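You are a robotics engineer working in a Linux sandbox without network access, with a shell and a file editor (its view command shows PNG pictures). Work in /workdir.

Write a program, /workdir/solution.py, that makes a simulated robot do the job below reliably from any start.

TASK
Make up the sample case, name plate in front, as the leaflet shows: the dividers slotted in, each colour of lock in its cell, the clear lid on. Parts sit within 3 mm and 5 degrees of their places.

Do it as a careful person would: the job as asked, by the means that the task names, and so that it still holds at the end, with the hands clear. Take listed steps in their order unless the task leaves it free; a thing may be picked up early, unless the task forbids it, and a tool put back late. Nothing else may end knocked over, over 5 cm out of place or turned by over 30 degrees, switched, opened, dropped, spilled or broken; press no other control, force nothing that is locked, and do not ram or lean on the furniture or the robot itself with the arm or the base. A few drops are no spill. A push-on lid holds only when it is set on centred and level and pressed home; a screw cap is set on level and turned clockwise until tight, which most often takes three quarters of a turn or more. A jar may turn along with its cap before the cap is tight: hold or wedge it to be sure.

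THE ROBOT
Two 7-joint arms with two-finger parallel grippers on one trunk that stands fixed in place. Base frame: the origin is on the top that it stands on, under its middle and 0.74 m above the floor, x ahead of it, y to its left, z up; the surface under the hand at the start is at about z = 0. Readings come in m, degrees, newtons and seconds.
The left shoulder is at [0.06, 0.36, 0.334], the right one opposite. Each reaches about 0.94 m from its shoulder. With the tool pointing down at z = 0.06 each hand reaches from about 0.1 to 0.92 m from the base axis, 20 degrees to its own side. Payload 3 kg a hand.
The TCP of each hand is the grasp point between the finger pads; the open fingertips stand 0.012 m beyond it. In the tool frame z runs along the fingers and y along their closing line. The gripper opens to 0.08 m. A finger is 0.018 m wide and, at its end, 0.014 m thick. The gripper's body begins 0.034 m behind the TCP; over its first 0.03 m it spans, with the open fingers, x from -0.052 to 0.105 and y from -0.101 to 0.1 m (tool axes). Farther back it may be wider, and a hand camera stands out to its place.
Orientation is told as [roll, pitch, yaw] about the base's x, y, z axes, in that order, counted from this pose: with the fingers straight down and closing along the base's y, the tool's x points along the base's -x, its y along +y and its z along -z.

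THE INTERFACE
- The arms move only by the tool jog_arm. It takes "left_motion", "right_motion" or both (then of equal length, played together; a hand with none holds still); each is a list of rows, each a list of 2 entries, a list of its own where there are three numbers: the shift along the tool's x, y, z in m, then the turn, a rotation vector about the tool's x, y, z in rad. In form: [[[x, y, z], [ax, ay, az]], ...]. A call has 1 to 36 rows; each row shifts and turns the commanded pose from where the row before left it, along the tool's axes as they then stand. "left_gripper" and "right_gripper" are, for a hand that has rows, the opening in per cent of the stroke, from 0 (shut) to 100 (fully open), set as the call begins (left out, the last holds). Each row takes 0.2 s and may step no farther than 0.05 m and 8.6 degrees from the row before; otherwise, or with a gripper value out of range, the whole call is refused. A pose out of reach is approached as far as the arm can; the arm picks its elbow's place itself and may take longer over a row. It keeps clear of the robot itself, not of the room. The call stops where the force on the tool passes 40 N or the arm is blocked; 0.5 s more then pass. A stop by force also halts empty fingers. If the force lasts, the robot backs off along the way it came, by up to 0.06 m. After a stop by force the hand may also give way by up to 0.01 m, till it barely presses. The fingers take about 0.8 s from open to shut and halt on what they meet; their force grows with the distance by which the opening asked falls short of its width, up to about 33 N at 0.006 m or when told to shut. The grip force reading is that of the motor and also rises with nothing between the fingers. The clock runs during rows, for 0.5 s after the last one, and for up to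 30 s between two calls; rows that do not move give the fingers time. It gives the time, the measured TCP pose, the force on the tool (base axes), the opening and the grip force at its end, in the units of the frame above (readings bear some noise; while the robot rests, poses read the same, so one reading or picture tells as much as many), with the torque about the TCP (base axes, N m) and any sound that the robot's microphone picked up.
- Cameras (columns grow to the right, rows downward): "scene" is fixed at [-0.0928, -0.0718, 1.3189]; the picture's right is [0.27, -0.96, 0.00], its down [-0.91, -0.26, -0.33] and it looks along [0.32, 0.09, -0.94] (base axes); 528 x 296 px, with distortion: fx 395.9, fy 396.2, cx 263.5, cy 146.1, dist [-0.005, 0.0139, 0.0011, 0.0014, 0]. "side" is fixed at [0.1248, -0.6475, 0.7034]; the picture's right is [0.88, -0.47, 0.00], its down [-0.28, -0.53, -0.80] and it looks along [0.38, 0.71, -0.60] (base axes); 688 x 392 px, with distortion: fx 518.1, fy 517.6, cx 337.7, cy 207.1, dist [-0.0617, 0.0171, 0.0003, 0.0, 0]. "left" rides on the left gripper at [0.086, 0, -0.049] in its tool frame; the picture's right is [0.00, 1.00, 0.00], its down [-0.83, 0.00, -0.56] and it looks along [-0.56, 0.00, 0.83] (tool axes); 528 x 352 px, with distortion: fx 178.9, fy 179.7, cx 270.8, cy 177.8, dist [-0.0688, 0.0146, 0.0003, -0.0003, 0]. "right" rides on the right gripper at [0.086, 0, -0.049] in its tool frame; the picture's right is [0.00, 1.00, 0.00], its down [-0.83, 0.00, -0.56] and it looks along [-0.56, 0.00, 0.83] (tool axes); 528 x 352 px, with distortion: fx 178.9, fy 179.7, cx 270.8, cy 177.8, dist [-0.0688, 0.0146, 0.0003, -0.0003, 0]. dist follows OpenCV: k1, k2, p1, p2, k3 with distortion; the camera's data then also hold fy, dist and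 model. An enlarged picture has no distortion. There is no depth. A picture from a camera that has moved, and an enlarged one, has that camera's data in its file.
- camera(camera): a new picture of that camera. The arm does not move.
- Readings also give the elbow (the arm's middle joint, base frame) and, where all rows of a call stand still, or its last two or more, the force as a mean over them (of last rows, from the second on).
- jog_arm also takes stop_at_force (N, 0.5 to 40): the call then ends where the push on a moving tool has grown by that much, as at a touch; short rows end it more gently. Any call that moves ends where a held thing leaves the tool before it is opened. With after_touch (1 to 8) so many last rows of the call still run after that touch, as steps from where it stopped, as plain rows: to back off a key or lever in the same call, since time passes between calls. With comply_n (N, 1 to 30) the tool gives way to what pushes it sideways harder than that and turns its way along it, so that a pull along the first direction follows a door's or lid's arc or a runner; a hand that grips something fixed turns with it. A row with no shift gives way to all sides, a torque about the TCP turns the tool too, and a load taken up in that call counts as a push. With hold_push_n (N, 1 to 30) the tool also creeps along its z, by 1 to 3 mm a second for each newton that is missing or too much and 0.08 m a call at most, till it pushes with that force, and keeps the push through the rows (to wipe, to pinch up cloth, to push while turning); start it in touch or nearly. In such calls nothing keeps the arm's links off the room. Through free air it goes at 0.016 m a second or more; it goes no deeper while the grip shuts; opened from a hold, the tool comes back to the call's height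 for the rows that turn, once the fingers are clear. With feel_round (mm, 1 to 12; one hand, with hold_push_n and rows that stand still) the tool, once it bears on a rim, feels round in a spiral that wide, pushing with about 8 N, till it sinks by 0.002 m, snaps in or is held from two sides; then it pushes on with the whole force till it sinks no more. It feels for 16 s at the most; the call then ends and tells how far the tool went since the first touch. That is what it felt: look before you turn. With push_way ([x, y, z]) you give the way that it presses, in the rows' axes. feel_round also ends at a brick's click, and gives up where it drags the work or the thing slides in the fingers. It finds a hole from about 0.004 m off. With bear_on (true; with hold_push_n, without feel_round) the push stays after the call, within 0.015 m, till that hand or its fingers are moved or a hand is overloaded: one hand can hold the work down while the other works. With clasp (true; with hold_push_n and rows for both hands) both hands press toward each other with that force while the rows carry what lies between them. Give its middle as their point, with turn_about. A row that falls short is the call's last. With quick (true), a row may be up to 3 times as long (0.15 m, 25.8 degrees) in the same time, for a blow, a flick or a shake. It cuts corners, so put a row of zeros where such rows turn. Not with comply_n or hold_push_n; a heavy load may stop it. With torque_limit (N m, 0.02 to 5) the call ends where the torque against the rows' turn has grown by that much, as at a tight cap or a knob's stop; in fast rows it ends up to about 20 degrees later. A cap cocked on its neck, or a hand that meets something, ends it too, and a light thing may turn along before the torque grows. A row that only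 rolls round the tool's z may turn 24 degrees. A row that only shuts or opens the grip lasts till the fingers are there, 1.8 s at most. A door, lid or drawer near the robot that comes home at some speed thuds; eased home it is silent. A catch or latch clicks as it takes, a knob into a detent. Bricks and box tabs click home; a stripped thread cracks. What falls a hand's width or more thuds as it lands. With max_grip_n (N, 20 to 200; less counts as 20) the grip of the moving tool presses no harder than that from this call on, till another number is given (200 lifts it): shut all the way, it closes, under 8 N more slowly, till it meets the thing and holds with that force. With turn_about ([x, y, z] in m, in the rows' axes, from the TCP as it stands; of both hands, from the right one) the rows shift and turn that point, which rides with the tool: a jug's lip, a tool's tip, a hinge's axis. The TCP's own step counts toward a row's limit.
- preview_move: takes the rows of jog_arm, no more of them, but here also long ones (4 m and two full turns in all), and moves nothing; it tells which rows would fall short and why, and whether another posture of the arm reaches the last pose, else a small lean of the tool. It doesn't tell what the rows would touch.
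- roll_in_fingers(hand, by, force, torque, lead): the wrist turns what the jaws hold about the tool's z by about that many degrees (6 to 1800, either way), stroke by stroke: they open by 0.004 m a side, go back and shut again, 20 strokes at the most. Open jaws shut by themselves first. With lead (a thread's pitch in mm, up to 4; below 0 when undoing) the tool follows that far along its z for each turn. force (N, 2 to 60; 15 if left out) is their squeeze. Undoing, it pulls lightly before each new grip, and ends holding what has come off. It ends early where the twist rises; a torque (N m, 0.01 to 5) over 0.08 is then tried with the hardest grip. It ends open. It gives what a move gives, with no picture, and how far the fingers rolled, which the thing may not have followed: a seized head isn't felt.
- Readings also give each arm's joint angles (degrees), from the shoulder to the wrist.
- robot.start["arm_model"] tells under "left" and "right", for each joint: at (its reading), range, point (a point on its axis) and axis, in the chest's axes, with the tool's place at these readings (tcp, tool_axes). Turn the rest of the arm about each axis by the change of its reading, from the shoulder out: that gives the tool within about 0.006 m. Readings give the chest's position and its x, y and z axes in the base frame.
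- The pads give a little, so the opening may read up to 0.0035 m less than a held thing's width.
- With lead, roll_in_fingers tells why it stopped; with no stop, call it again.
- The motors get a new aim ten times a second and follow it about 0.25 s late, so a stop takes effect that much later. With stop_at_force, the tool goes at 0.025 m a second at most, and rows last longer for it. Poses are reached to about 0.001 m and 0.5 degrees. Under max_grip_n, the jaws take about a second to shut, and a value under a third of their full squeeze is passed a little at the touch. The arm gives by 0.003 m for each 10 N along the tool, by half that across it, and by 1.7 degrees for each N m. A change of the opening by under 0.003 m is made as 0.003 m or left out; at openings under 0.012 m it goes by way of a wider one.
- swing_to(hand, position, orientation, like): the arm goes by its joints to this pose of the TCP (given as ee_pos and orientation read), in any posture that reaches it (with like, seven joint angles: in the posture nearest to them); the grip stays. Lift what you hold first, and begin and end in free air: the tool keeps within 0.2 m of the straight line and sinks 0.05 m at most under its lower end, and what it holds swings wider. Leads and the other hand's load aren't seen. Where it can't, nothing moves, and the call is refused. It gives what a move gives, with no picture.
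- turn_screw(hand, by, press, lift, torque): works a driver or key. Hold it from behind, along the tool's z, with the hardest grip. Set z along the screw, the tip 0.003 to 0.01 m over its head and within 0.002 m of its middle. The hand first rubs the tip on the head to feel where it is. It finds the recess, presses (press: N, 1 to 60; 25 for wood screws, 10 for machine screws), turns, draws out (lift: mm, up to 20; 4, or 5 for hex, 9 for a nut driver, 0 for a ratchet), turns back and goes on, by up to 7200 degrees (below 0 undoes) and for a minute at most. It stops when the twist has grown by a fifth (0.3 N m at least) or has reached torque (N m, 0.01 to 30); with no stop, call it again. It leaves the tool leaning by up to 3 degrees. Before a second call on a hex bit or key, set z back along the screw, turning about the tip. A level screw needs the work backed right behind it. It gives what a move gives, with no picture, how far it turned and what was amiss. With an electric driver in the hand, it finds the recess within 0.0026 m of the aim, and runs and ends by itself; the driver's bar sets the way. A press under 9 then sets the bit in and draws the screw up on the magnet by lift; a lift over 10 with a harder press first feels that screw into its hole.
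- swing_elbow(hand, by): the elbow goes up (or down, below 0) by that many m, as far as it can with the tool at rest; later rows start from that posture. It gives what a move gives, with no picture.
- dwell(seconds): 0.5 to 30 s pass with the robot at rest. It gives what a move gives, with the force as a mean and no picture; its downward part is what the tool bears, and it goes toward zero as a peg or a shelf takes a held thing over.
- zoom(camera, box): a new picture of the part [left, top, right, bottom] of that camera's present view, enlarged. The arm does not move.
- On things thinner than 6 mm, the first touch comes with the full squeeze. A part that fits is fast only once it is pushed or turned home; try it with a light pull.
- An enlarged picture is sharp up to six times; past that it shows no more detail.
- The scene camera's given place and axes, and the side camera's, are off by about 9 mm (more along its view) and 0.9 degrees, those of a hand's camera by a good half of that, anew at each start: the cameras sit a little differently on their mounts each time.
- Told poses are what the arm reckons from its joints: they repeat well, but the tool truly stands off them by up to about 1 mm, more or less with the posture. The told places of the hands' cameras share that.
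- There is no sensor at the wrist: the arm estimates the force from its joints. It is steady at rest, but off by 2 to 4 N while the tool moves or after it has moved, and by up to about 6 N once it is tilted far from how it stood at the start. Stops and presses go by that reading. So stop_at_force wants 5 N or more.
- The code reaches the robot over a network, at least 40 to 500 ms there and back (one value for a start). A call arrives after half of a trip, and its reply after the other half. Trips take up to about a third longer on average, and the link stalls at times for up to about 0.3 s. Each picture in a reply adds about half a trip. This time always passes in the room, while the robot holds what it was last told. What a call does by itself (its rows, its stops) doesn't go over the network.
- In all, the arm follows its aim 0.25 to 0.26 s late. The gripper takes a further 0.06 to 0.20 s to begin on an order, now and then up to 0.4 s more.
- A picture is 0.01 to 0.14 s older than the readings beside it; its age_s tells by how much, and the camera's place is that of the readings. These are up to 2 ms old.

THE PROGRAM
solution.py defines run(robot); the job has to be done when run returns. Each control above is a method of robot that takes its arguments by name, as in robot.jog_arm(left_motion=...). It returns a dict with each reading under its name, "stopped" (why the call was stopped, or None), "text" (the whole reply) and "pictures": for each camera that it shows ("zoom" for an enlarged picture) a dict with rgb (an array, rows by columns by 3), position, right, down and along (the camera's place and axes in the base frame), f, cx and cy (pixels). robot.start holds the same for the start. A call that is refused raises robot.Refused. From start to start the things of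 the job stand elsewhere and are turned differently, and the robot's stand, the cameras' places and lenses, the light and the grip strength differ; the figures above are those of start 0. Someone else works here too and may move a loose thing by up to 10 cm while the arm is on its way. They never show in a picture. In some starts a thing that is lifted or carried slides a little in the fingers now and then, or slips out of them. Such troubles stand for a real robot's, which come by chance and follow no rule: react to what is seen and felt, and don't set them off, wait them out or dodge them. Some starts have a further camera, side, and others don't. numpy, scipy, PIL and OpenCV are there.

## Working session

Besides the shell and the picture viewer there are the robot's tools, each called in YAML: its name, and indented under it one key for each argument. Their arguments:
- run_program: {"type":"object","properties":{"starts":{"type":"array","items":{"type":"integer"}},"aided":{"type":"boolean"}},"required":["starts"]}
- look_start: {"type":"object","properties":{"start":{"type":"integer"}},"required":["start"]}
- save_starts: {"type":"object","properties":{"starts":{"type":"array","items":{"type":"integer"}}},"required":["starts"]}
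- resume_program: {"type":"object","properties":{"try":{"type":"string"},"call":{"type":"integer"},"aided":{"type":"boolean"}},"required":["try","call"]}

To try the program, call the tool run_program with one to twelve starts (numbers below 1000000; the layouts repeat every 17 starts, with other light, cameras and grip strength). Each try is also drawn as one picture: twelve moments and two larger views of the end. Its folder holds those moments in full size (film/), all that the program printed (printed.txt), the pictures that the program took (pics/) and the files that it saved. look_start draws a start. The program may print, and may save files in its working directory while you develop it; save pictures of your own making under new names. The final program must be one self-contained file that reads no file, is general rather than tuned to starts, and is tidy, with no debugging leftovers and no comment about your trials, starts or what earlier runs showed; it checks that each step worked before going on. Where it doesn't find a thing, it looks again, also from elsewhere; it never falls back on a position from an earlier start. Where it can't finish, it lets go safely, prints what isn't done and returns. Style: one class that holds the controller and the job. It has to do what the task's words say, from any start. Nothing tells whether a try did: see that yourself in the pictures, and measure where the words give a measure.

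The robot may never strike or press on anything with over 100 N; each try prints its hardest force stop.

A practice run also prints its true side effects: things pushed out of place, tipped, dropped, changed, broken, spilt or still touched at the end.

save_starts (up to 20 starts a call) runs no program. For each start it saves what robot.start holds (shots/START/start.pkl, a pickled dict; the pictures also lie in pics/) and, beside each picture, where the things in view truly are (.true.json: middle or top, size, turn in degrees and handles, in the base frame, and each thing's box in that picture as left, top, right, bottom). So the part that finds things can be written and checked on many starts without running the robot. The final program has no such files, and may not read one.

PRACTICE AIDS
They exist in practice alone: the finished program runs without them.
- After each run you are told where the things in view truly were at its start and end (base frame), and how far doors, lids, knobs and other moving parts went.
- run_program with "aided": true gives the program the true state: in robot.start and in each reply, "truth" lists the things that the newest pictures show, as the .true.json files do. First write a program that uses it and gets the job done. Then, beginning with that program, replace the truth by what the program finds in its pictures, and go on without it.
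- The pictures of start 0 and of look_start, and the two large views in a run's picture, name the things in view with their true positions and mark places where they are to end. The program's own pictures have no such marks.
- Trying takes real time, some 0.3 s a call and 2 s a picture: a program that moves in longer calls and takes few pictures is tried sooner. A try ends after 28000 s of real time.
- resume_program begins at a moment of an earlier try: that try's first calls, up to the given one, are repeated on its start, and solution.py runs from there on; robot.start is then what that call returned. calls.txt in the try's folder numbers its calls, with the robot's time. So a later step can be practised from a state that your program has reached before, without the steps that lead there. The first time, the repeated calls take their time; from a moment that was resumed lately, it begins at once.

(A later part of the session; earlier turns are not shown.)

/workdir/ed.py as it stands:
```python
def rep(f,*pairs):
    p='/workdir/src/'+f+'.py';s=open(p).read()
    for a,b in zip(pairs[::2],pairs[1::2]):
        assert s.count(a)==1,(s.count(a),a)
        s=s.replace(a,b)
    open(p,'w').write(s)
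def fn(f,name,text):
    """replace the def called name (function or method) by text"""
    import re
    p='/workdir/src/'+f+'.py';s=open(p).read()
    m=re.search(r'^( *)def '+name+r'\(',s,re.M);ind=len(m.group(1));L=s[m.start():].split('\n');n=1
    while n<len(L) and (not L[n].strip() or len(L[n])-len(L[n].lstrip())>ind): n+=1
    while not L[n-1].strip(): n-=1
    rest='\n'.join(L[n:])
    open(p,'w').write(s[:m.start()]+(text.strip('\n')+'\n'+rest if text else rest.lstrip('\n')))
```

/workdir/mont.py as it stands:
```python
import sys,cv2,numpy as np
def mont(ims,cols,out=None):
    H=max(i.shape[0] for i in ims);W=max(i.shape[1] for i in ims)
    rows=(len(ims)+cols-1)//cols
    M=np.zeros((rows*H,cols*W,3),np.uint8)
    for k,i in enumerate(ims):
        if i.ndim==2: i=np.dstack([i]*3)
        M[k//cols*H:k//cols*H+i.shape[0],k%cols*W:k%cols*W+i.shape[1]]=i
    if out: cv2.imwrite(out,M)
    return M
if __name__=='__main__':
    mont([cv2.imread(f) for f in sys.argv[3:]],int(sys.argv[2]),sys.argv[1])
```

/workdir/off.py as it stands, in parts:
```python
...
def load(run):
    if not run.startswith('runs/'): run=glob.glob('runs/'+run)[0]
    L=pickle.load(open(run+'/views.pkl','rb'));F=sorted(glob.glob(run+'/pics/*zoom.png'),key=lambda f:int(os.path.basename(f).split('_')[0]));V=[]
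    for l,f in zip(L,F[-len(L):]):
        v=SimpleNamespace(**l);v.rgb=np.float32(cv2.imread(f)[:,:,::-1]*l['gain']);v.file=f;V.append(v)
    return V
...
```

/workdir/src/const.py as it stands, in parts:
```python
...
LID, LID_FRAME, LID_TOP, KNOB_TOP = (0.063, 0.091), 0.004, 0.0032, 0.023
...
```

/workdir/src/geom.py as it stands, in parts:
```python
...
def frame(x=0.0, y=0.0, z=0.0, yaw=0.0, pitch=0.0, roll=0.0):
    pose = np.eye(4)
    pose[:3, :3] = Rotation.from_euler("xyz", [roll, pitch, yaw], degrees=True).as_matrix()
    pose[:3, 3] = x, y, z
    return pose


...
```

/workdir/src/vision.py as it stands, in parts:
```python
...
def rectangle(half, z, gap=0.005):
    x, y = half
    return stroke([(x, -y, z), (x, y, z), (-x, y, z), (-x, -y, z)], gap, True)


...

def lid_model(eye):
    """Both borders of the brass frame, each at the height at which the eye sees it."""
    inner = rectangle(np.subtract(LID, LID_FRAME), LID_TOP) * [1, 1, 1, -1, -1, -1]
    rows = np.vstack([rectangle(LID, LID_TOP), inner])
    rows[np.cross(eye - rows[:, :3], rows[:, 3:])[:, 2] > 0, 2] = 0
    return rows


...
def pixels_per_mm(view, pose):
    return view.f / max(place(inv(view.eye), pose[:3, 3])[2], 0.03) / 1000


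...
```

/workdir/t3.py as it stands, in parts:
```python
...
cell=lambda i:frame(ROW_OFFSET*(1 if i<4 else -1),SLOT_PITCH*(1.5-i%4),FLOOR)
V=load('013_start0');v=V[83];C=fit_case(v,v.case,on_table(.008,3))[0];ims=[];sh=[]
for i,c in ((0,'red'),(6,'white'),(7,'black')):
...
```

```bash
cd /workdir && sed -n 1,420p src/job.py
```

```text
# ---------------------------------------------------------------- places in the case

def cell(index):
    return frame(ROW_OFFSET * (1 if index < 4 else -1), SLOT_PITCH * (1.5 - index % 4), FLOOR)


def seat(index):
    """Half the length and the pose of a divider: the long one, then the short ones."""
    if index == 0:
        return LONG, frame(0, 0, FLOOR, 90)
    return SHORT, frame(0, SLOT_PITCH * (2 - index), FLOOR)


def lock_holds():
    return [frame(-0.0035, 0, FINGERTIP + 0.0055, yaw) for yaw in (0, 180)]


def divider_box(half):
    return [[(-half, -STRIP, 0), (half, STRIP, STRIP_TOP)]]


def facing_like(pose, other):
    """Of the two ways round of a symmetric thing, the one nearer to the other pose."""
    return pose if pose[:3, 0] @ other[:3, 0] >= 0 else pose @ frame(yaw=180)


def patch(pose, half, z=0.0):
    return place(pose, [(x * half[0], y * half[1], z) for x in (1, -1) for y in (1, -1)])


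def gap(pose, boxes, points):
    """The least distance from boxes at that pose to the points; below 0 within them."""
    local, boxes = place(inv(pose), points)[:, None], np.asarray(boxes)
    outside = np.maximum(boxes[:, 0] - local, local - boxes[:, 1])
    return np.min(outside.max(2), initial=1.0)


class SampleCaseJob:
    """The controller of both arms, and the job. A step that fails raises RuntimeError."""

    def __init__(self, robot):
        self.robot = robot
        self.state = dict(robot.start)
        self.hand = "right"
        self.aim = {hand: self.pose(hand) for hand in SIDE}
        self.mount, self.white, self.balked = {}, {}, []
        self.load = None
        self.case = self.case_home = self.lid = self.rack = self.leaflet = None
        self.locks = {}
        self.slotted = set()

    # ------------------------------------------------------------ moving

    def pose(self, hand=None):
        hand = hand or self.hand
        roll, pitch, yaw = self.state[f"{hand}_orientation"]
        return frame(*self.state[f"{hand}_ee_pos"], yaw, pitch, roll)

    def opening(self):
        return self.state[f"{self.hand}_opening"]

    def follow(self, poses, opening=None, rest=0, **options):
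        """Leads the hand through the poses; tells whether nothing stopped it."""
        hand, poses = self.hand, poses + poses[-1:] * rest
        if opening is not None:
            options[f"{hand}_gripper"] = float(opening / STROKE * 100)
        for first in range(0, len(poses), 36):
            rows = []
            for pose in poses[first:first + 36]:
                step, self.aim[hand] = inv(self.aim[hand]) @ pose, pose
                turn = Rotation.from_matrix(step[:3, :3]).as_rotvec()
                rows.append([(step[:3, 3] * TO_TOOL).tolist(), (turn * TO_TOOL).tolist()])
            self.state.update(self.robot.jog_arm(**{f"{hand}_motion": rows}, **options))
            if self.state["stopped"]:
                self.state.update(self.robot.dwell(seconds=1.0), stopped=self.state["stopped"])
                self.aim[hand] = self.pose()
                break
        if self.load and self.opening() < self.load.least:
            self.load = None
            raise RuntimeError("it slipped out of the fingers")
        return not self.state["stopped"]

    def move(self, target, step=0.02, **options):
        return self.follow(straight(self.aim[self.hand], target, step), **options)

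    def feel(self, target, force=8.0, step=0.003):
        """Moves gently until a touch; tells how far above the target the hand ends."""
        self.move(target, step, stop_at_force=force)
        return self.pose()[2, 3] - target[2, 3]

    def fingers(self, opening):
        self.follow([self.aim[self.hand]], opening, rest=4)

    def rise(self):
        aim = self.aim[self.hand]
        if aim[2, 3] < CRUISE - 0.001:
            self.move(raised(aim, CRUISE - aim[2, 3]), 0.008)

    def arrive(self, target, tolerance=0.0004):
        """Takes out what is left between the hand and the target after a move."""
        for _ in range(3):
            distance, angle = apart(self.pose(), target)
            if distance < tolerance and angle < 750 * tolerance:
                return
            self.aim[self.hand] = self.pose()
            self.move(target, 0.01, rest=2)
        distance, angle = apart(self.pose(), target)
        if distance > 0.004 or angle > 2.5:
            self.aim[self.hand] = self.pose()
            self.balked.append((self.hand, target))
            raise RuntimeError(f"the {self.hand} hand does not get there")

    def travel(self, target, opening=None):
        """Up, round the shoulder, clear of the leaflets, and down to the target."""
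        hand, start = self.hand, self.aim[self.hand]
        stations = []
        if norm((target - start)[:2, 3]) > 0.015 or apart(start, target)[1] > 10:
            a, b = polar(hand, start), polar(hand, target)
            a[2], b[2] = max(a[2], CRUISE), max(b[2], CRUISE)
            count = int(max(apart(start, target)[0] / (0.025 if self.load else 0.035),
                            abs(b - a)[[1, 3, 4, 5]].sum() / 7.5)) + 1
            for values in np.linspace(a, b, count + 1):
                station = from_polar(hand, *values)
                while self.leaflet_gap(station) < 0.015:
                    station = raised(station, 0.004)
                stations.append(station)
        stations = [start] + stations + [target]
        poses = [pose for a, b in zip(stations, stations[1:])
                 for pose in straight(a, b, 0.012 if a is start or b is target else 0.045)]
        if not self.follow(poses, opening, rest=3):
            raise RuntimeError(f"the {hand} hand was stopped: {self.state['stopped']}")
        self.arrive(target, 0.0025)

    def leaflet_gap(self, pose):
        """How far a hand at that pose, with what it holds, stays in front of the leaflets."""
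        if self.leaflet is None:
            return 1.0
        points = np.vstack([HAND_OUTLINE, self.load.outline]) if self.load else HAND_OUTLINE
        x, _, z = place(inv(self.leaflet) @ pose, points).T
        return np.min((LEAFLET_SLOPE * z - x)[z < LEAFLET_TOP], initial=1.0)

    def strain(self, hand, pose):
        """Zero where the hand is at ease; grows toward its limits and the robot's own body."""
        radius, _, _, wrist, _, _ = polar(hand, pose)
        points = place(pose, HAND_OUTLINE)[:, :2]
        excess = [0.32 - radius, radius - 0.74, (abs(wrist - WRIST_MIDDLE) - 140) / 600,
                  0.065 - norm(points, axis=1).min(),
                  0.13 - norm(points - SHOULDER * [1, -SIDE[hand]], axis=1).min()]
        excess += [0.03 for other, where in self.balked
                   if other == hand and np.all(np.less(apart(pose, where), (0.07, 25)))]
        return np.maximum(excess, 0).sum()

    def choose(self, options, poses_of=lambda pose: [pose]):
        """Takes the hand, and gives the option, that suit best; earlier options win a tie."""
        def cost(choice):
            hand, rank = choice
            strain = max(self.strain(hand, pose) for pose in poses_of(options[rank]))
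            return strain + 0.004 * (hand != self.hand) + 0.002 * rank / len(options)

        hands = [self.hand] if self.load or self.hand not in self.mount else list(self.mount)
        hand, rank = min(itertools.product(hands, range(len(options))), key=cost)
        self.use(hand)
        return options[rank]

    def use(self, hand):
        if hand != self.hand:
            self.park()
            self.hand = hand

    def park(self):
        self.rise()
        self.travel(from_polar(self.hand, 0.42, 25 * SIDE[self.hand], 0.34, 0, 0, 0))

    # ------------------------------------------------------------ holding

    def grasp(self, grip, width, outline):
        """Goes down to the grip and shuts on a thing of that width and outline."""
        above = raised(grip, self.aim[self.hand][2, 3] - grip[2, 3] - 0.006)
        self.move(above, 0.004, rest=1)
        self.arrive(above, 0.0006)
        if self.feel(grip, step=0.004) > 0.0025:
            raise RuntimeError("the fingers met something on the way down")
        self.fingers(0.0)
        least = max(0.0009, width - 0.005)
        if not least < self.opening() < width + 0.003:
            raise RuntimeError("the fingers did not get hold of it")
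        self.load = SimpleNamespace(width=width, least=least, origin=self.pose(),
                                    outline=place(inv(grip), outline))

    def release(self, play=0.006):
        width, self.load = self.load.width, None
        self.fingers(width + play)
        self.rise()

    def let_go(self):
        """Sets what is held down where it was taken, or else below, and lifts the hand."""
        try:
            if self.load and self.load.origin is not None:
                self.rise()
                self.travel(raised(self.load.origin, 0.025))
                self.arrive(raised(self.load.origin, 0.014))
                self.feel(self.load.origin)
        except RuntimeError:
            if self.load:
                self.feel(level(self.pose(), self.load.origin[2, 3]))
        if self.load or (self.opening() > 0.0009 and self.pose()[2, 3] < HOVER - 0.003):
            self.load = None
            self.fingers(min(STROKE, self.opening() + 0.006))
        self.rise()

    def slide(self, touch, end, depth):
        """Presses shut fingertips on a lock and leads it along."""
        self.travel(raised(touch, 0.022), 0.0)
        self.arrive(raised(touch, 0.018), 0.0005)
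        if self.feel(raised(touch, 0.002)) > 0.002:
            raise RuntimeError("the fingertips met something above the lock")
        self.move(raised(touch, -depth), 0.0015)
        self.move(raised(end, -depth), 0.003, stop_at_force=20, rest=2)
        self.rise()

    # ------------------------------------------------------------ looking

    def look(self, points):
        """An enlarged picture of the points by the hand's camera, with the table's grey as 1."""
        hand, mount = self.hand, self.mount.get(self.hand, CAMERA)
        lens = self.robot.start["pictures"][hand]
        size = np.array(lens["rgb"].shape[1::-1], float)
        pixels = np.clip(project(SimpleNamespace(eye=self.pose() @ mount, f=lens["f"], centre=(
            lens["cx"], lens["cy"])), points), 0, size)
        extent = size * np.clip((np.ptp(pixels, axis=0) / size).max(), 1 / 6, 1)
        corner = np.clip((pixels.min(0) + pixels.max(0) - extent) / 2, 0, size - extent)
        box = np.r_[corner, np.minimum(corner + extent, size)].tolist()
        picture = self.robot.zoom(camera=hand, box=box)["pictures"]["zoom"]
        rgb = np.asarray(picture["rgb"], np.float32)
        rgb = rgb / self.white.setdefault(hand, table_colour(rgb))
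        _, saturation, value = hsv(rgb)
        grey = (saturation < 0.1) & (value > 0.5)
        if grey.mean() > 0.08:
            rgb = rgb / np.median(rgb[grey], 0)
        pose = self.pose()
        axes = np.transpose([picture[name] for name in ("right", "down", "along")])
        pose[:3, :3] = Rotation.from_matrix(axes @ CAMERA[:3, :3].T).as_matrix()
        return SimpleNamespace(rgb=rgb, hand=pose, eye=pose @ mount, f=picture["f"],
                               centre=np.array([picture["cx"], picture["cy"]]),
                               screens=[(pose, hand_boxes(self.opening()))])

    def look_down(self, pose, height, half):
        """A picture straight down from that height on a patch round the pose."""
        above = [level(pose, height) @ frame(yaw=yaw, pitch=34.25) @ frame(*-CAMERA[:3, 3])
                 for yaw in (0, 180, 90, -90)]
        self.travel(self.choose([p for p in above if self.leaflet_gap(p) > 0.015]
                                or [raised(above[0], 0.15)]), 0.0)
        return self.look(patch(level(pose), half))

    def search(self, name, find, last, height=0.26, half=(0.15, 0.2)):
        """Looks where the thing was last seen, then from elsewhere, till find gives it."""
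        spots = [(frame(*spot), 0.42, (0.28, 0.36)) for spot in LOOKOUTS]
        if last is not None:
            spots.sort(key=lambda spot: apart(spot[0], last)[0])
            spots = [(last, height, half), (level(last), 0.3, (0.2, 0.26))] + spots
        for spot, height, half in spots:
            found = find(self.look_down(spot, height, half), spot[:2, 3], half[0])
            if found is not None:
                return found
        raise RuntimeError(f"the {name} is nowhere to be seen")

    def see_case(self, view, around, reach):
        pose, share = find_case(view, around, reach, 0 if self.hand in self.mount else 0.014)
        if share < 0.5:
            return None
        self.case = facing_like(level(pose), frame() if self.case is None else self.case)
        return self.case

    def refit_case(self, view):
        """Measures the case anew near its known place; tells whether it still stands there."""
        pose, share = fit_case(view, self.case, on_table(0.008, 3))
        if share < 0.45:
            return False
        before, self.case = self.case, level(pose)
        return apart(before, self.case)[0] < 0.005

    def case_screens(self, dividers):
        return [(self.case, case_walls())] + [(self.case @ goal, divider_box(half))
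                                              for half, goal in map(seat, dividers)]

    def inspect(self, picture):
        """A picture, by the given means, in which the case has just been measured."""
        for _ in range(4):
            view = picture()
            if self.refit_case(view):
                return view
            self.search("case", self.see_case, self.case, 0.32, (0.22, 0.28))
        raise RuntimeError("the case cannot be measured")

    def top_view(self):
        return self.inspect(lambda: self.look_down(self.case, 0.24, (0.095, 0.13)))

    def slanted_view(self, yaws, back, margin):
        self.travel(self.choose([self.case @ frame(yaw=yaw) @ frame(-back, 0, 0.135)
                                 for yaw in yaws]), STROKE)
        return self.look(patch(self.case, np.add(CASE, margin), 0.03))

    def calibrate(self):
        """Finds from three sides of the case how the hand's camera sits, and the name plate."""
        self.search("case", self.see_case, self.case, 0.32, (0.22, 0.28))
        self.case = facing_like(self.case, frame())
        if self.case_home is None:
            self.case_home = self.case
        views, poses = [], []
        for yaws in ((0, 35, -35), (90, -90, 125, -125), (180, 145, -145)):
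            stands = [self.case @ frame(yaw=yaw) @ frame(-back, 0, 0.14)
                      for yaw in yaws for back in (0.04, 0.02, 0.0)]
            self.travel(self.choose(stands), STROKE)
            views.append(self.look(patch(self.case, np.add(CASE, 0.035), 0.03)))
            pose, share = fit_case(views[-1], self.case, [0.03, 0.03, 0.016, 0, 0, 2],
                                   [0, 0, 0, 2, 2, 0])
            if share < 0.5:
                raise RuntimeError("the case is not where it was")
            poses.append(pose)
        mount, case, misfit = solve_mount(views, poses)
        if misfit > 1.2:
            raise RuntimeError("the views of the case do not agree")
        plates = [max(plate_seen(view, pose @ frame(yaw=yaw)) for view, pose in zip(views, poses))
                  for yaw in (0, 180)]
        self.mount[self.hand] = mount
        self.case = case @ frame(yaw=180 * (plates[1] > max(plates[0], 0.2)))

    def calibrate_hand(self, hand):
        self.use(hand)
        self.calibrate()

    def survey(self):
        """Finds the leaflets, and notes where the parts lie."""
        views = [self.look_down(frame(*spot), 0.42, (0.28, 0.36)) for spot in LOOKOUTS[:2]]
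        self.leaflet = find_leaflet(views)
        if self.leaflet is None:
            self.leaflet = self.search("leaflet", lambda view, *_: find_leaflet([view]), None)
        for view in views[::-1]:
            around = view.eye[:2, 3]
            self.see_rack(view, around, 0.28)
            self.see_lid(view, around, 0.28)
            for colour in PLAN:
                self.see_lock(colour, view, around, 0.3)

    def see_rack(self, view, around, reach):
        found, merit = find_rack(view, around, reach)
        if not merit:
            return None
        self.rack = facing_like(found[0], frame())
        return found[1]

    def see_lid(self, view, around, reach):
        pose, share = find_lid(view, around, reach)
        if share < 0.55:
            return None
        self.lid = pose
        return pose

    def see_lock(self, colour, view, around, reach):
        for pose, merit in find_locks(view, colour, around, reach):
            if merit > (0.62 if colour == "black" else 0.5):
                self.locks[colour] = pose
                return view
        return None

    # ------------------------------------------------------------ the case

    def case_goal(self):
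        """Where the case should go to face the front with room round it; None if it does."""
        spot, yaw = self.case[:2, 3], yaw_of(self.case)
        if norm(spot) > 0.2 and abs(yaw) < 32:
            return None
        home = self.case_home[:2, 3] * max(1.0, 0.23 / norm(self.case_home[:2, 3]))
        while norm(spot) < 0.22:
            spot = spot + 0.1 * (home - spot)
        return frame(*spot, yaw=yaw if abs(yaw) < 32 else 0)

    def set_case(self):
        """Turns and slides the case by its walls, a stretch at a time."""
        for _ in range(8):
            if self.case_goal() is None:
                return
            self.top_view()
            goal = self.case_goal()
            if goal is None:
                return
            path = straight(self.case, goal, 0.004)
            path = path[:int(np.ceil(len(path) / (apart(self.case, goal)[1] // 65 + 1)))]
            walls = [frame(side * (CASE[0] - 0.005), SLOT_PITCH / 2, CASE_TOP, yaw + 90)
                     for side in (1, -1) for yaw in (0, 180)]
            walls += [frame(ROW_OFFSET, side * (CASE[1] - 0.005), CASE_TOP, yaw)
                      for side in (1, -1) for yaw in (0, 180)]
            hold = self.choose(walls, lambda wall: [path[k] @ wall for k in (0, len(path) // 2, -1)])
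            self.travel(raised(self.case @ hold, 0.03), 0.022)
            self.grasp(self.case @ hold, 0.010, patch(self.case, CASE))
            self.load.origin = None
            self.follow([pose @ hold for pose in path], stop_at_force=20)
            self.release(0.008)
            self.case = level(self.pose() @ inv(hold))
        raise RuntimeError("the case does not go where it should")

    def hover_at_case(self, hover):
        """Brings the loaded hand to that pose in the case's frame, wherever the case is now."""
        for _ in range(5):
            if self.case_goal() is not None:
                raise RuntimeError("the case has been moved out of the way")
            self.travel(self.case @ hover)
            if self.refit_case(self.look(patch(self.case, np.add(CASE, 0.01), 0.03))):
                return
            for ahead, height in ((0.03, 0.13), (-0.03, 0.18), (0.08, 0.26)):
                self.travel(level(self.case @ hover, height) @ frame(ahead))
                view = self.look(patch(self.case, (0.25, 0.25)))
                if self.see_case(view, self.case[:2, 3], 0.14) is not None:
                    break
        raise RuntimeError("the case cannot be measured")

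    # ------------------------------------------------------------ the dividers

    def take_divider(self, half, strip, hold):
```

```bash
cd /workdir && sed -n 420,700p src/job.py; cat off.py t2.py
```

```text
    def take_divider(self, half, strip, hold):
        """Grips a standing divider; gives its pose in the hand."""
        self.travel(raised(strip @ hold, 0.032), 0.014)
        view = self.look(patch(strip, (half + 0.012, 0.02), STRIP_TOP))
        seen, share = fit_divider(view, half, strip, on_table(0.005, 3))
        if share < 0.7 or apart(seen, strip)[0] > 0.005:
            raise RuntimeError("the divider is not where it was")
        self.grasp(seen @ hold, 2 * STRIP, patch(seen, (half, STRIP)))
        x, _, z = (inv(self.pose()) @ seen)[:3, 3]
        return frame(x, 0, z)

    def draw_rack(self, dividers, distance):
        """Draws the rack away from the leaflets by its nearest divider."""
        half, strip = max(dividers, key=lambda divider: self.leaflet_gap(divider[1]))
        hold, pull = frame(z=STRIP_TOP - 0.003), frame(*-distance * self.leaflet[:3, 0])
        if self.leaflet_gap(strip @ hold) < 0.002:
            raise RuntimeError("the rack stands too near the leaflet")
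        strip = self.choose([strip, strip @ frame(yaw=180)], lambda s: [s @ hold, pull @ s @ hold])
        self.take_divider(half, strip, hold)
        self.load.origin = None
        self.move(pull @ self.aim[self.hand], 0.003, stop_at_force=14)
        self.release(0.009)
        self.rack = pull @ self.rack

    def fetch_divider(self, half, goal):
        """Lifts a divider from the rack; gives its pose in the hand and its way in the case."""
        hold = frame(0.0775 - half, 0, STRIP_TOP - 0.002)
        for _ in range(3):
            dividers = self.search("rack", self.see_rack, self.rack, 0.25, (0.1, 0.15))
            fitting = [strip for length, strip in dividers if length == half]
            if not fitting:
                raise RuntimeError("that divider is not in the rack")
            strip = max(fitting, key=self.leaflet_gap)
            ways = [(strip @ frame(yaw=a), goal @ frame(yaw=b)) for b in (0, 180) for a in (0, 180)]
            strip, way = self.choose(ways, lambda w: [w[0] @ hold, self.case @ w[1] @ hold])
            room = self.leaflet_gap(strip @ hold)
            if room > 0.005:
                held = self.take_divider(half, strip, hold)
                self.rise()
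                return held, way
            self.draw_rack(dividers, 0.011 - room)
        raise RuntimeError("the rack does not come clear of the leaflet")

    def slot_divider(self, index):
        half, goal = seat(index)
        if index not in self.slotted:
            held, goal = self.fetch_divider(half, goal)
            self.insert_divider(half, held, goal)
            self.slotted.add(index)
        self.check_divider(index)

    def insert_divider(self, half, held, goal):
        for _ in range(3):
            self.hover_at_case(level(goal @ inv(held), CRUISE))
            view = self.look(patch(self.pose() @ frame(-0.05), (0.042, 0.01)))
            seen, share = fit(view, divider_outline(half), view.hand @ held,
                              [0.012, 0.001, 0, 0, 0, 0], pale(view), [0, 0, 0.002, 0.3, 1, 0.5])
            if share > 0.6:
                held = level(inv(view.hand) @ seen, held[2, 3])
            target = self.case @ goal @ inv(held)
            self.move(raised(target, 0.035), 0.004, rest=1)
            self.arrive(raised(target, 0.035))
            if self.feel(raised(target, -0.002), 9.0) < 0.006:
                self.release()
                return
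            self.rise()
        raise RuntimeError("the divider does not go into its slots")

    def check_divider(self, index):
        """Sees whether the divider sits on the floor, and presses down an end that does not."""
        half, goal = seat(index)
        for _ in range(4):
            view = self.inspect(lambda: self.slanted_view((-45, 45, -135, 135), 0.03, 0.012))
            view.screens += self.case_screens(range(index))
            seen, share = fit(view, divider_outline(half), self.case @ goal,
                              [0.002, 0, 0.014, 0, 5, 0], pale(view))
            if share < 0.45:
                self.slotted.discard(index)
                raise RuntimeError("the divider is not in its slots")
            heights = place(inv(self.case @ goal) @ seen, [(-half, 0, 0), (half, 0, 0)])[:, 2]
            if heights.max() < 0.002:
                return
            top = frame((half - 0.025) * (2 * heights.argmax() - 1), 0, STRIP_TOP + FINGERTIP)
            press = self.choose([self.case @ goal @ top @ frame(yaw=yaw) for yaw in (0, 180)])
            self.travel(raised(press, 0.03), 0.0)
            self.feel(raised(press, -0.003), 14.0, 0.002)
            self.rise()
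        raise RuntimeError("the divider does not go down")

    # ------------------------------------------------------------ the locks

    def room_for_grip(self, lock, things):
        """What the fingers and the hand have to spare at a lock, for both ways round."""
        return [min(gap(lock @ hold, hand_boxes(0.036), things),
                    self.leaflet_gap(lock @ hold) - 0.005) for hold in lock_holds()]

    def make_room(self, lock, things):
        """Slides and turns a lock on the table to where the fingers get round it."""
        body = [[(LOCK_X[0], -0.013, -1), (-LOCK_X[0], 0.013, 1)]]
        free = min(gap(lock, body, things), 0.003) - 0.0005
        x, y, z = place(lock, (-0.0045, 0, LOCK_TOP + FINGERTIP))
        shifts = [(0, 0)] + [frame(yaw=way)[:2, 0] * distance for way in range(0, 360, 30)
                             for distance in (0.008, 0.016, 0.026, 0.04)]
        plans = []
        for (dx, dy), turn in itertools.product(shifts, range(-60, 61, 15)):
            touch, end = frame(x, y, z, -turn / 2), frame(x + dx, y + dy, z, turn / 2)
            goal = end @ inv(touch) @ lock
            if (min(self.leaflet_gap(touch), self.leaflet_gap(end)) > 0.003
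                    and all(gap(p, body, things) > free for p in straight(lock, goal, 0.01)[::-2])):
                room = min(max(self.room_for_grip(goal, things)), 0.005)
                plans.append((room - 0.03 * np.hypot(dx, dy) - 2e-5 * abs(turn), touch, end))
        if not plans:
            raise RuntimeError("there is no room to take hold of the lock")
        _, touch, end = max(plans, key=lambda plan: plan[0])
        self.choose([touch], lambda _: [touch, end])
        self.slide(touch, end, 0.0025)
        return end @ inv(touch) @ lock

    def fetch_lock(self, colour, goal):
        """Lifts the lock from the table; gives its pose in the hand."""
        for tries_left in range(5, -1, -1):
            view = self.search(f"{colour} lock", lambda *where: self.see_lock(colour, *where),
                               frame(*self.locks[colour][:2, 3]) if colour in self.locks else None,
                               0.22, (0.085, 0.12))
            lock = self.locks[colour]
            if norm((view.eye - lock)[:2, 3]) > 0.02 and tries_left:
                continue
            things = np.vstack([things_round(view, lock),
                                place(self.case, rectangle(CASE, CASE_TOP)[:, :3])])
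            rooms = self.room_for_grip(lock, things)
            if max(rooms) > 0 or not tries_left:
                break
            self.locks[colour] = self.make_room(lock, things)
        holds = [hold for hold, room in zip(lock_holds(), rooms) if room >= min(0, max(rooms))]
        hold = self.choose(holds, lambda hold: [lock @ hold, self.case @ goal @ hold])
        if self.leaflet_gap(lock @ hold) < 0:
            raise RuntimeError("the lock lies too near the leaflet")
        self.travel(level(lock @ hold, HOVER), 0.036)
        seen, share = fit(self.look(patch(lock, (0.04, 0.03), 0.01)), lock_model, lock,
                          on_table(0.004, 5))
        if share < 0.42 or apart(seen, lock)[0] > 0.004:
            raise RuntimeError("the lock is not where it was")
        self.grasp(seen @ hold, 2 * LOCK_HALF_WIDTH.max(), patch(seen, (0.024, 0.014)))
        x, _, z = (inv(self.pose()) @ seen)[:3, 3]
        self.rise()
        return frame(x, 0, z, yaw_of(hold))

    def lay_lock(self, index):
        colour, goal = PLAN[index], cell(index)
        if colour not in self.slotted:
            held = self.fetch_lock(colour, goal)
            self.hover_at_case(level(goal @ inv(held), CRUISE))
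            view = self.look(patch(self.pose() @ held, (0.04, 0.03), 0.01))
            seen, share = fit(view, lock_model, view.hand @ held, [0.006, 0.001, 0.005, 0, 10, 0])
            rest = LEDGE if index % 4 in (1, 2) else CASE_TOP + 0.001
            target = self.case @ level(goal @ inv(held), rest + FINGERTIP + 0.0005)
            self.move(raised(target, 0.006), 0.005, rest=1)
            self.arrive(raised(target, 0.006))
            self.feel(target, step=0.002)
            self.release(0.004)
            self.slotted.add(colour)
        self.centre_lock(index)

    def lock_in_cell(self, view, index):
        """The pose of a cell's lock, if it lies there."""
        view.screens[1:] = self.case_screens(range(4))
        goal = self.case @ cell(index)
        seen, share = best_of(fit(view, lock_model, goal @ frame(yaw=yaw), on_table(0.008, 10))
                              for yaw in (0, -18, 18))
        return seen if share > 0.5 else None

    def centre_lock(self, index, view=None):
        """Nudges the lock until it lies straight in the middle of its cell."""
        for count in range(7):
            lock = self.lock_in_cell(self.top_view() if count or view is None else view, index)
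            if lock is None:
                self.slotted.discard(PLAN[index])
                raise RuntimeError("the lock does not lie in its cell")
            goal = self.case @ cell(index)
            if np.all(np.less(apart(lock, goal), (0.0013, 2.0) if count < 3 else (0.002, 3.2))):
                return
            aside = (inv(goal) @ lock @ frame(-0.0045))[1, 3]
            spot = frame(-0.0045, -aside / 2, LOCK_TOP + FINGERTIP)
            spot = self.choose([spot, spot @ frame(yaw=180)], lambda spot: [goal @ spot])
            self.slide(lock @ spot, goal @ spot, 0.0018 + 0.0003 * count)
        raise RuntimeError("the lock does not stay in the middle of its cell")

    def check_locks(self):
        view = self.top_view()
        for index in range(len(PLAN)):
            self.centre_lock(index, view)

    # ------------------------------------------------------------ the lid

    def close_lid(self):
        lid = None if "lid" not in self.slotted else self.lid_on_case()
        if lid is None:
            lid = self.search("lid", self.see_lid, self.lid)
        for _ in range(3):
            self.put_lid(lid)
            lid = self.lid_on_case()
            if lid is None:
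                raise RuntimeError("the lid is not on the case")
            if np.all(np.less(apart(lid, self.case @ frame(z=LEDGE)), (0.0017, 2.0))):
                return
        raise RuntimeError("the lid does not sit in the middle")

    def lid_on_case(self):
        view = self.top_view()
        lid, share = fit_lid(view, self.case @ frame(z=LEDGE), on_table(0.01, 4))
        return lid if share > 0.45 else None

    def put_lid(self, lid):
        ways = [(frame(z=KNOB_TOP - 0.005, yaw=a), frame(z=LEDGE, yaw=b))
                for a in (0, 180, 30, -30, 150, -150, 90, -90) for b in (0, 180)]
        ways = [way for way in ways if self.leaflet_gap(lid @ way[0]) > 0.005] or ways
        hold, goal = self.choose(ways, lambda w: [lid @ w[0], self.case @ w[1] @ w[0]])
        self.travel(raised(lid @ hold, 0.045), 0.04)
        seen, share = fit_lid(self.look(patch(lid, np.add(LID, 0.01))), lid, on_table(0.005, 2))
        if share < 0.35 or apart(seen, lid)[0] > 0.005:
            raise RuntimeError("the lid is not where it was")
        self.grasp(seen @ hold, 0.022, patch(seen, LID))
        held = inv(self.pose()) @ seen
        self.rise()
        for _ in range(3):
            self.hover_at_case(level(goal @ inv(held), CRUISE + 0.01))
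            view = self.look(patch(self.pose() @ held, np.add(LID, 0.01)))
            seen, share = fit_lid(view, view.hand @ held, [0.005, 0.002, 0.004, 0, 0, 4],
                                  [0, 0, 0, 2, 2, 0])
            if share > 0.4:
                held = inv(view.hand) @ seen
            target = self.case @ goal @ inv(held)
            self.move(raised(target, 0.011), 0.005, rest=1)
            self.arrive(raised(target, 0.011))
            if self.feel(raised(target, -0.003), 10.0, 0.002) < 0.006:
                self.release(0.012)
                self.slotted.add("lid")
                return
            self.rise()
        raise RuntimeError("the lid does not go down onto the case")

    # ------------------------------------------------------------ the job

    def attempt(self, name, step, *arguments):
        for _ in range(6):
            try:
                if self.leaflet is not None:
                    self.set_case()
                step(*arguments)
                return True
            except (RuntimeError, self.robot.Refused) as trouble:
                print(f"{name}: {trouble}")
                self.let_go()
        return False

    def run(self):
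        steps = [(f"set up the {hand} camera", self.calibrate_hand, hand)
                 for hand in ("left", "right")]
        steps += [("look over the table", self.survey)]
        steps += [(f"slot in divider {index + 1}", self.slot_divider, index) for index in range(4)]
        steps += [(f"lay in the {colour} lock", self.lay_lock, index)
                  for index, colour in enumerate(PLAN)]
        steps += [("check the locks", self.check_locks), ("put the lid on", self.close_lid)]
        while steps and self.attempt(*steps[0]):
            steps.pop(0)
        self.park()
        print("Not done: " + ", ".join(step[0] for step in steps) if steps else "The case is made up.")


def run(robot):
    SampleCaseJob(robot).run()
import pickle,glob,time,os
from mont import mont
for f in ('head','const','geom','vision','find'):
    if os.path.exists(f'src/{f}.py'): exec(compile(open(f'src/{f}.py').read(),f,'exec'))
np.set_printoptions(precision=2,suppress=True,linewidth=200)
def tpose(t,z=0):
    if 'divider' in t['name'] and 'holder' not in t['name']: return frame(*t['centre'][:2],t['centre'][2]-.012,t['yaw'])
    return frame(*t['centre'][:2],z,t['yaw']+90)
def load11(s):
    run=f'runs/011_start{s}';L=pickle.load(open(run+'/log.pkl','rb'));F=sorted(glob.glob(run+'/pics/*zoom.png'));V=[];T={};W={}
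    for l,f in zip(L,F):
        p=l['pic'];h=l['hand'];rgb=cv2.imread(f)[:,:,::-1].astype(np.float32)
        W.setdefault(h,table_colour(rgb))
        H=np.eye(4);H[:3,:3]=Rotation.from_matrix(np.array([p['right'],p['down'],p['along']]).T@CAMERA[:3,:3].T).as_matrix();H[:3,3]=l['state'][h+'_ee_pos']
        V.append(SimpleNamespace(rgb=rgb/W[h],raw=rgb,hand=H,eye=H@CAMERA,f=p['f'],centre=np.array([p['cx'],p['cy']]),screens=[(H,hand_boxes(l['state'][h+'_opening']))],tag=l['tag'],side=h))
        for t in l['truth']: T.setdefault(t['name'],t)
    if os.path.exists(run+'/mount.pkl'):
        M=pickle.load(open(run+'/mount.pkl','rb'))
        for v in V: v.eye=v.hand@M[v.side]
    return V,T
S11=(17,19,21,24,27,30,31,33)
def show(view,*mp):
    im=np.clip(view.rgb[:,:,::-1]*150,0,255).astype(np.uint8).copy()
    for m,p in mp:
        for q in drawn(view,m,p)[1]: cv2.circle(im,tuple(np.round(q).astype(int)),0,(0,255,0))
    return im
def dif(a,b):
    d=inv(a)@b; return np.r_[d[:3,3]*1000,Rotation.from_matrix(d[:3,:3]).as_rotvec(degrees=True)]
def load(run):
    if not run.startswith('runs/'): run=glob.glob('runs/'+run)[0]
    L=pickle.load(open(run+'/views.pkl','rb'));F=sorted(glob.glob(run+'/pics/*zoom.png'),key=lambda f:int(os.path.basename(f).split('_')[0]));V=[]
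    for l,f in zip(L,F[-len(L):]):
        v=SimpleNamespace(**l);v.rgb=np.float32(cv2.imread(f)[:,:,::-1]*l['gain']);v.file=f;V.append(v)
    return V
def shown(v):
    M={'sample case':case_model,'case lid':lid_model,'sample lock':lock_model}
    im=show(v);[cv2.circle(im,tuple(np.round(q).astype(int)),0,(0,255,0)) for f in v.fits for q in f[4]];cv2.putText(im,os.path.basename(v.file)[:4]+v.tag[:40],(2,12),0,.4,(0,0,255));return im
if __name__=='__main__':
    import sys
    ims=[]
    for a in sys.argv[1:]:
        if 'start' in a: V=load(a)
        else: ims.append(shown(V[int(a)]))
    mont(ims,min(3,len(ims)),'v/a.png')
from off import *
import sys
from collections import defaultdict
PLAN='red orange yellow green blue purple white black'.split()
cell=lambda i:frame(ROW_OFFSET*(1 if i<4 else -1),SLOT_PITCH*(1.5-i%4),FLOOR)
D=defaultdict(list)
for run in sys.argv[1:]:
  V=load(run)
  for n,v in enumerate(V):
    if 'top_view' not in v.tag: continue
    if any('lid' in f[0] for f in v.fits):
        p,q=fit_lid(v,v.case@frame(z=LEDGE),on_table(.01,4));print(dif(v.case,p),q);continue
    C=fit_case(v,v.case,on_table(.008,3))[0];T={t['name']:t for t in v.truth};Ct=tpose(T['sample case'])@frame(.0005)
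    v.screens[1:]=[(C,case_walls()),(C,[[(-STRIP,-LONG,0),(STRIP,LONG,.03)]]+[[(-SHORT,k*SLOT_PITCH-STRIP,0),(SHORT,k*SLOT_PITCH+STRIP,.03)] for k in(-1,0,1)])]
    for i,c in enumerate(PLAN):
        t=T.get(c+' sample lock')
        if not t or apart(tpose(t),C@cell(i))[0]>.015 or (c!='black' and n>81): continue
        p,q=fit_lock_on_wood(v,c,C@cell(i));p2,q2=fit(v,lock_model,p,np.zeros(6),loose=on_table(.002,4))
        ref=frame(*(C-Ct)[:2,3])@tpose(t,FLOOR)
        D[c].append(np.r_[dif(ref,p)[[0,1,5]],q,dif(ref,p2)[[0,1,5]],q2])
for c,d in D.items(): d=np.array(d);print(c,len(d),d.mean(0),d.std(0),d.min(0)[[3,7]])
```

View /workdir/start0/pics/000_side.png

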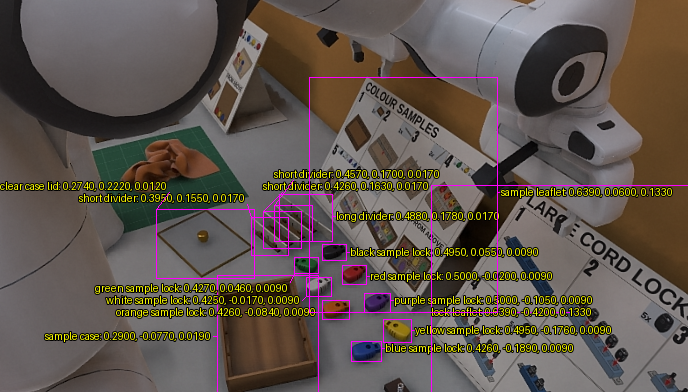

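```bash
cd /workdir && python3 - <<'E'
from ed import *
fn('vision','lid_model','''
def lid_model(eye):
    """Both borders of the brass frame."""
    inner = rectangle(np.subtract(LID, LID_FRAME), LID_TOP) * [1, 1, 1, -1, -1, -1]
    return np.vstack([rectangle(LID, LID_TOP), inner])
''')
from off import *
V=load('013_start0')
I=[n for n,v in enumerate(V) if 'top_view' in v.tag];print(I)
v=V[I[-2]]
im=np.clip(v.rgb[:,:,::-1]*200,0,255).astype(np.uint8)
cv2.imwrite('v/a.png',cv2.resize(im,None,fx=2.5,fy=2.5,interpolation=cv2.INTER_CUBIC));print(v.f,v.rgb.shape,pixels_per_mm(v,v.case))
E
```

```text
[36, 41, 42, 49, 50, 58, 63, 64, 69, 70, 75, 80, 81, 82, 83, 84, 85, 86, 87, 88, 89, 90, 91, 92, 93, 94, 95, 100, 104, 108, 109, 113]
426.7 (354, 528, 3) 1.7871614884025393
```

View /workdir/v/a.png

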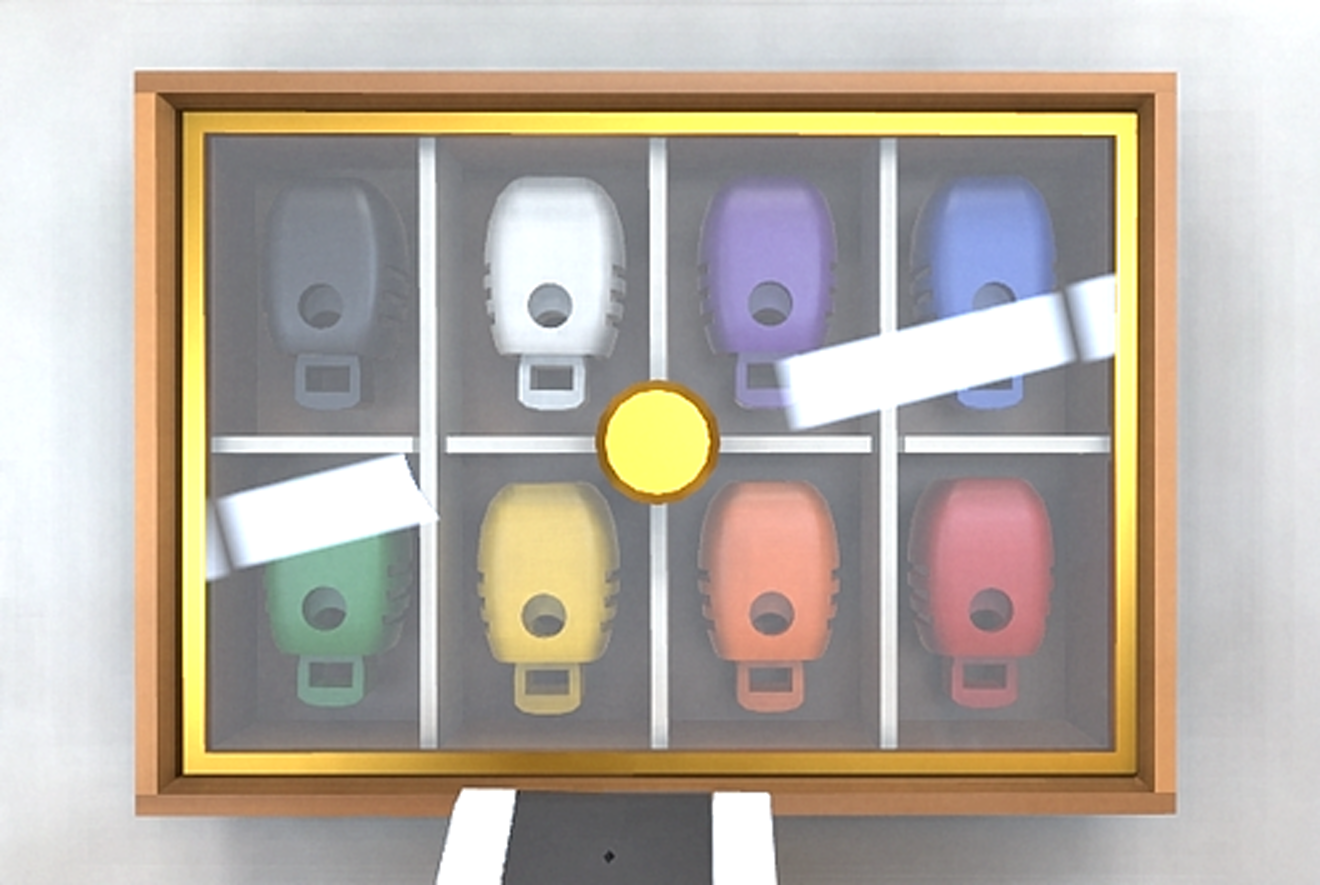

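```bash
cd /workdir && python3 - <<'E'
from off import *
V=load('013_start0')
v=V[95]
im=np.clip(v.rgb[:,:,::-1]**0.8*220,0,255).astype(np.uint8)
cv2.imwrite('v/a.png',cv2.resize(im,None,fx=2.5,fy=2.5,interpolation=cv2.INTER_CUBIC));print(v.f,v.rgb.shape,pixels_per_mm(v,v.case))
E
```

```text
421.5 (354, 528, 3) 1.7844135105264933
```

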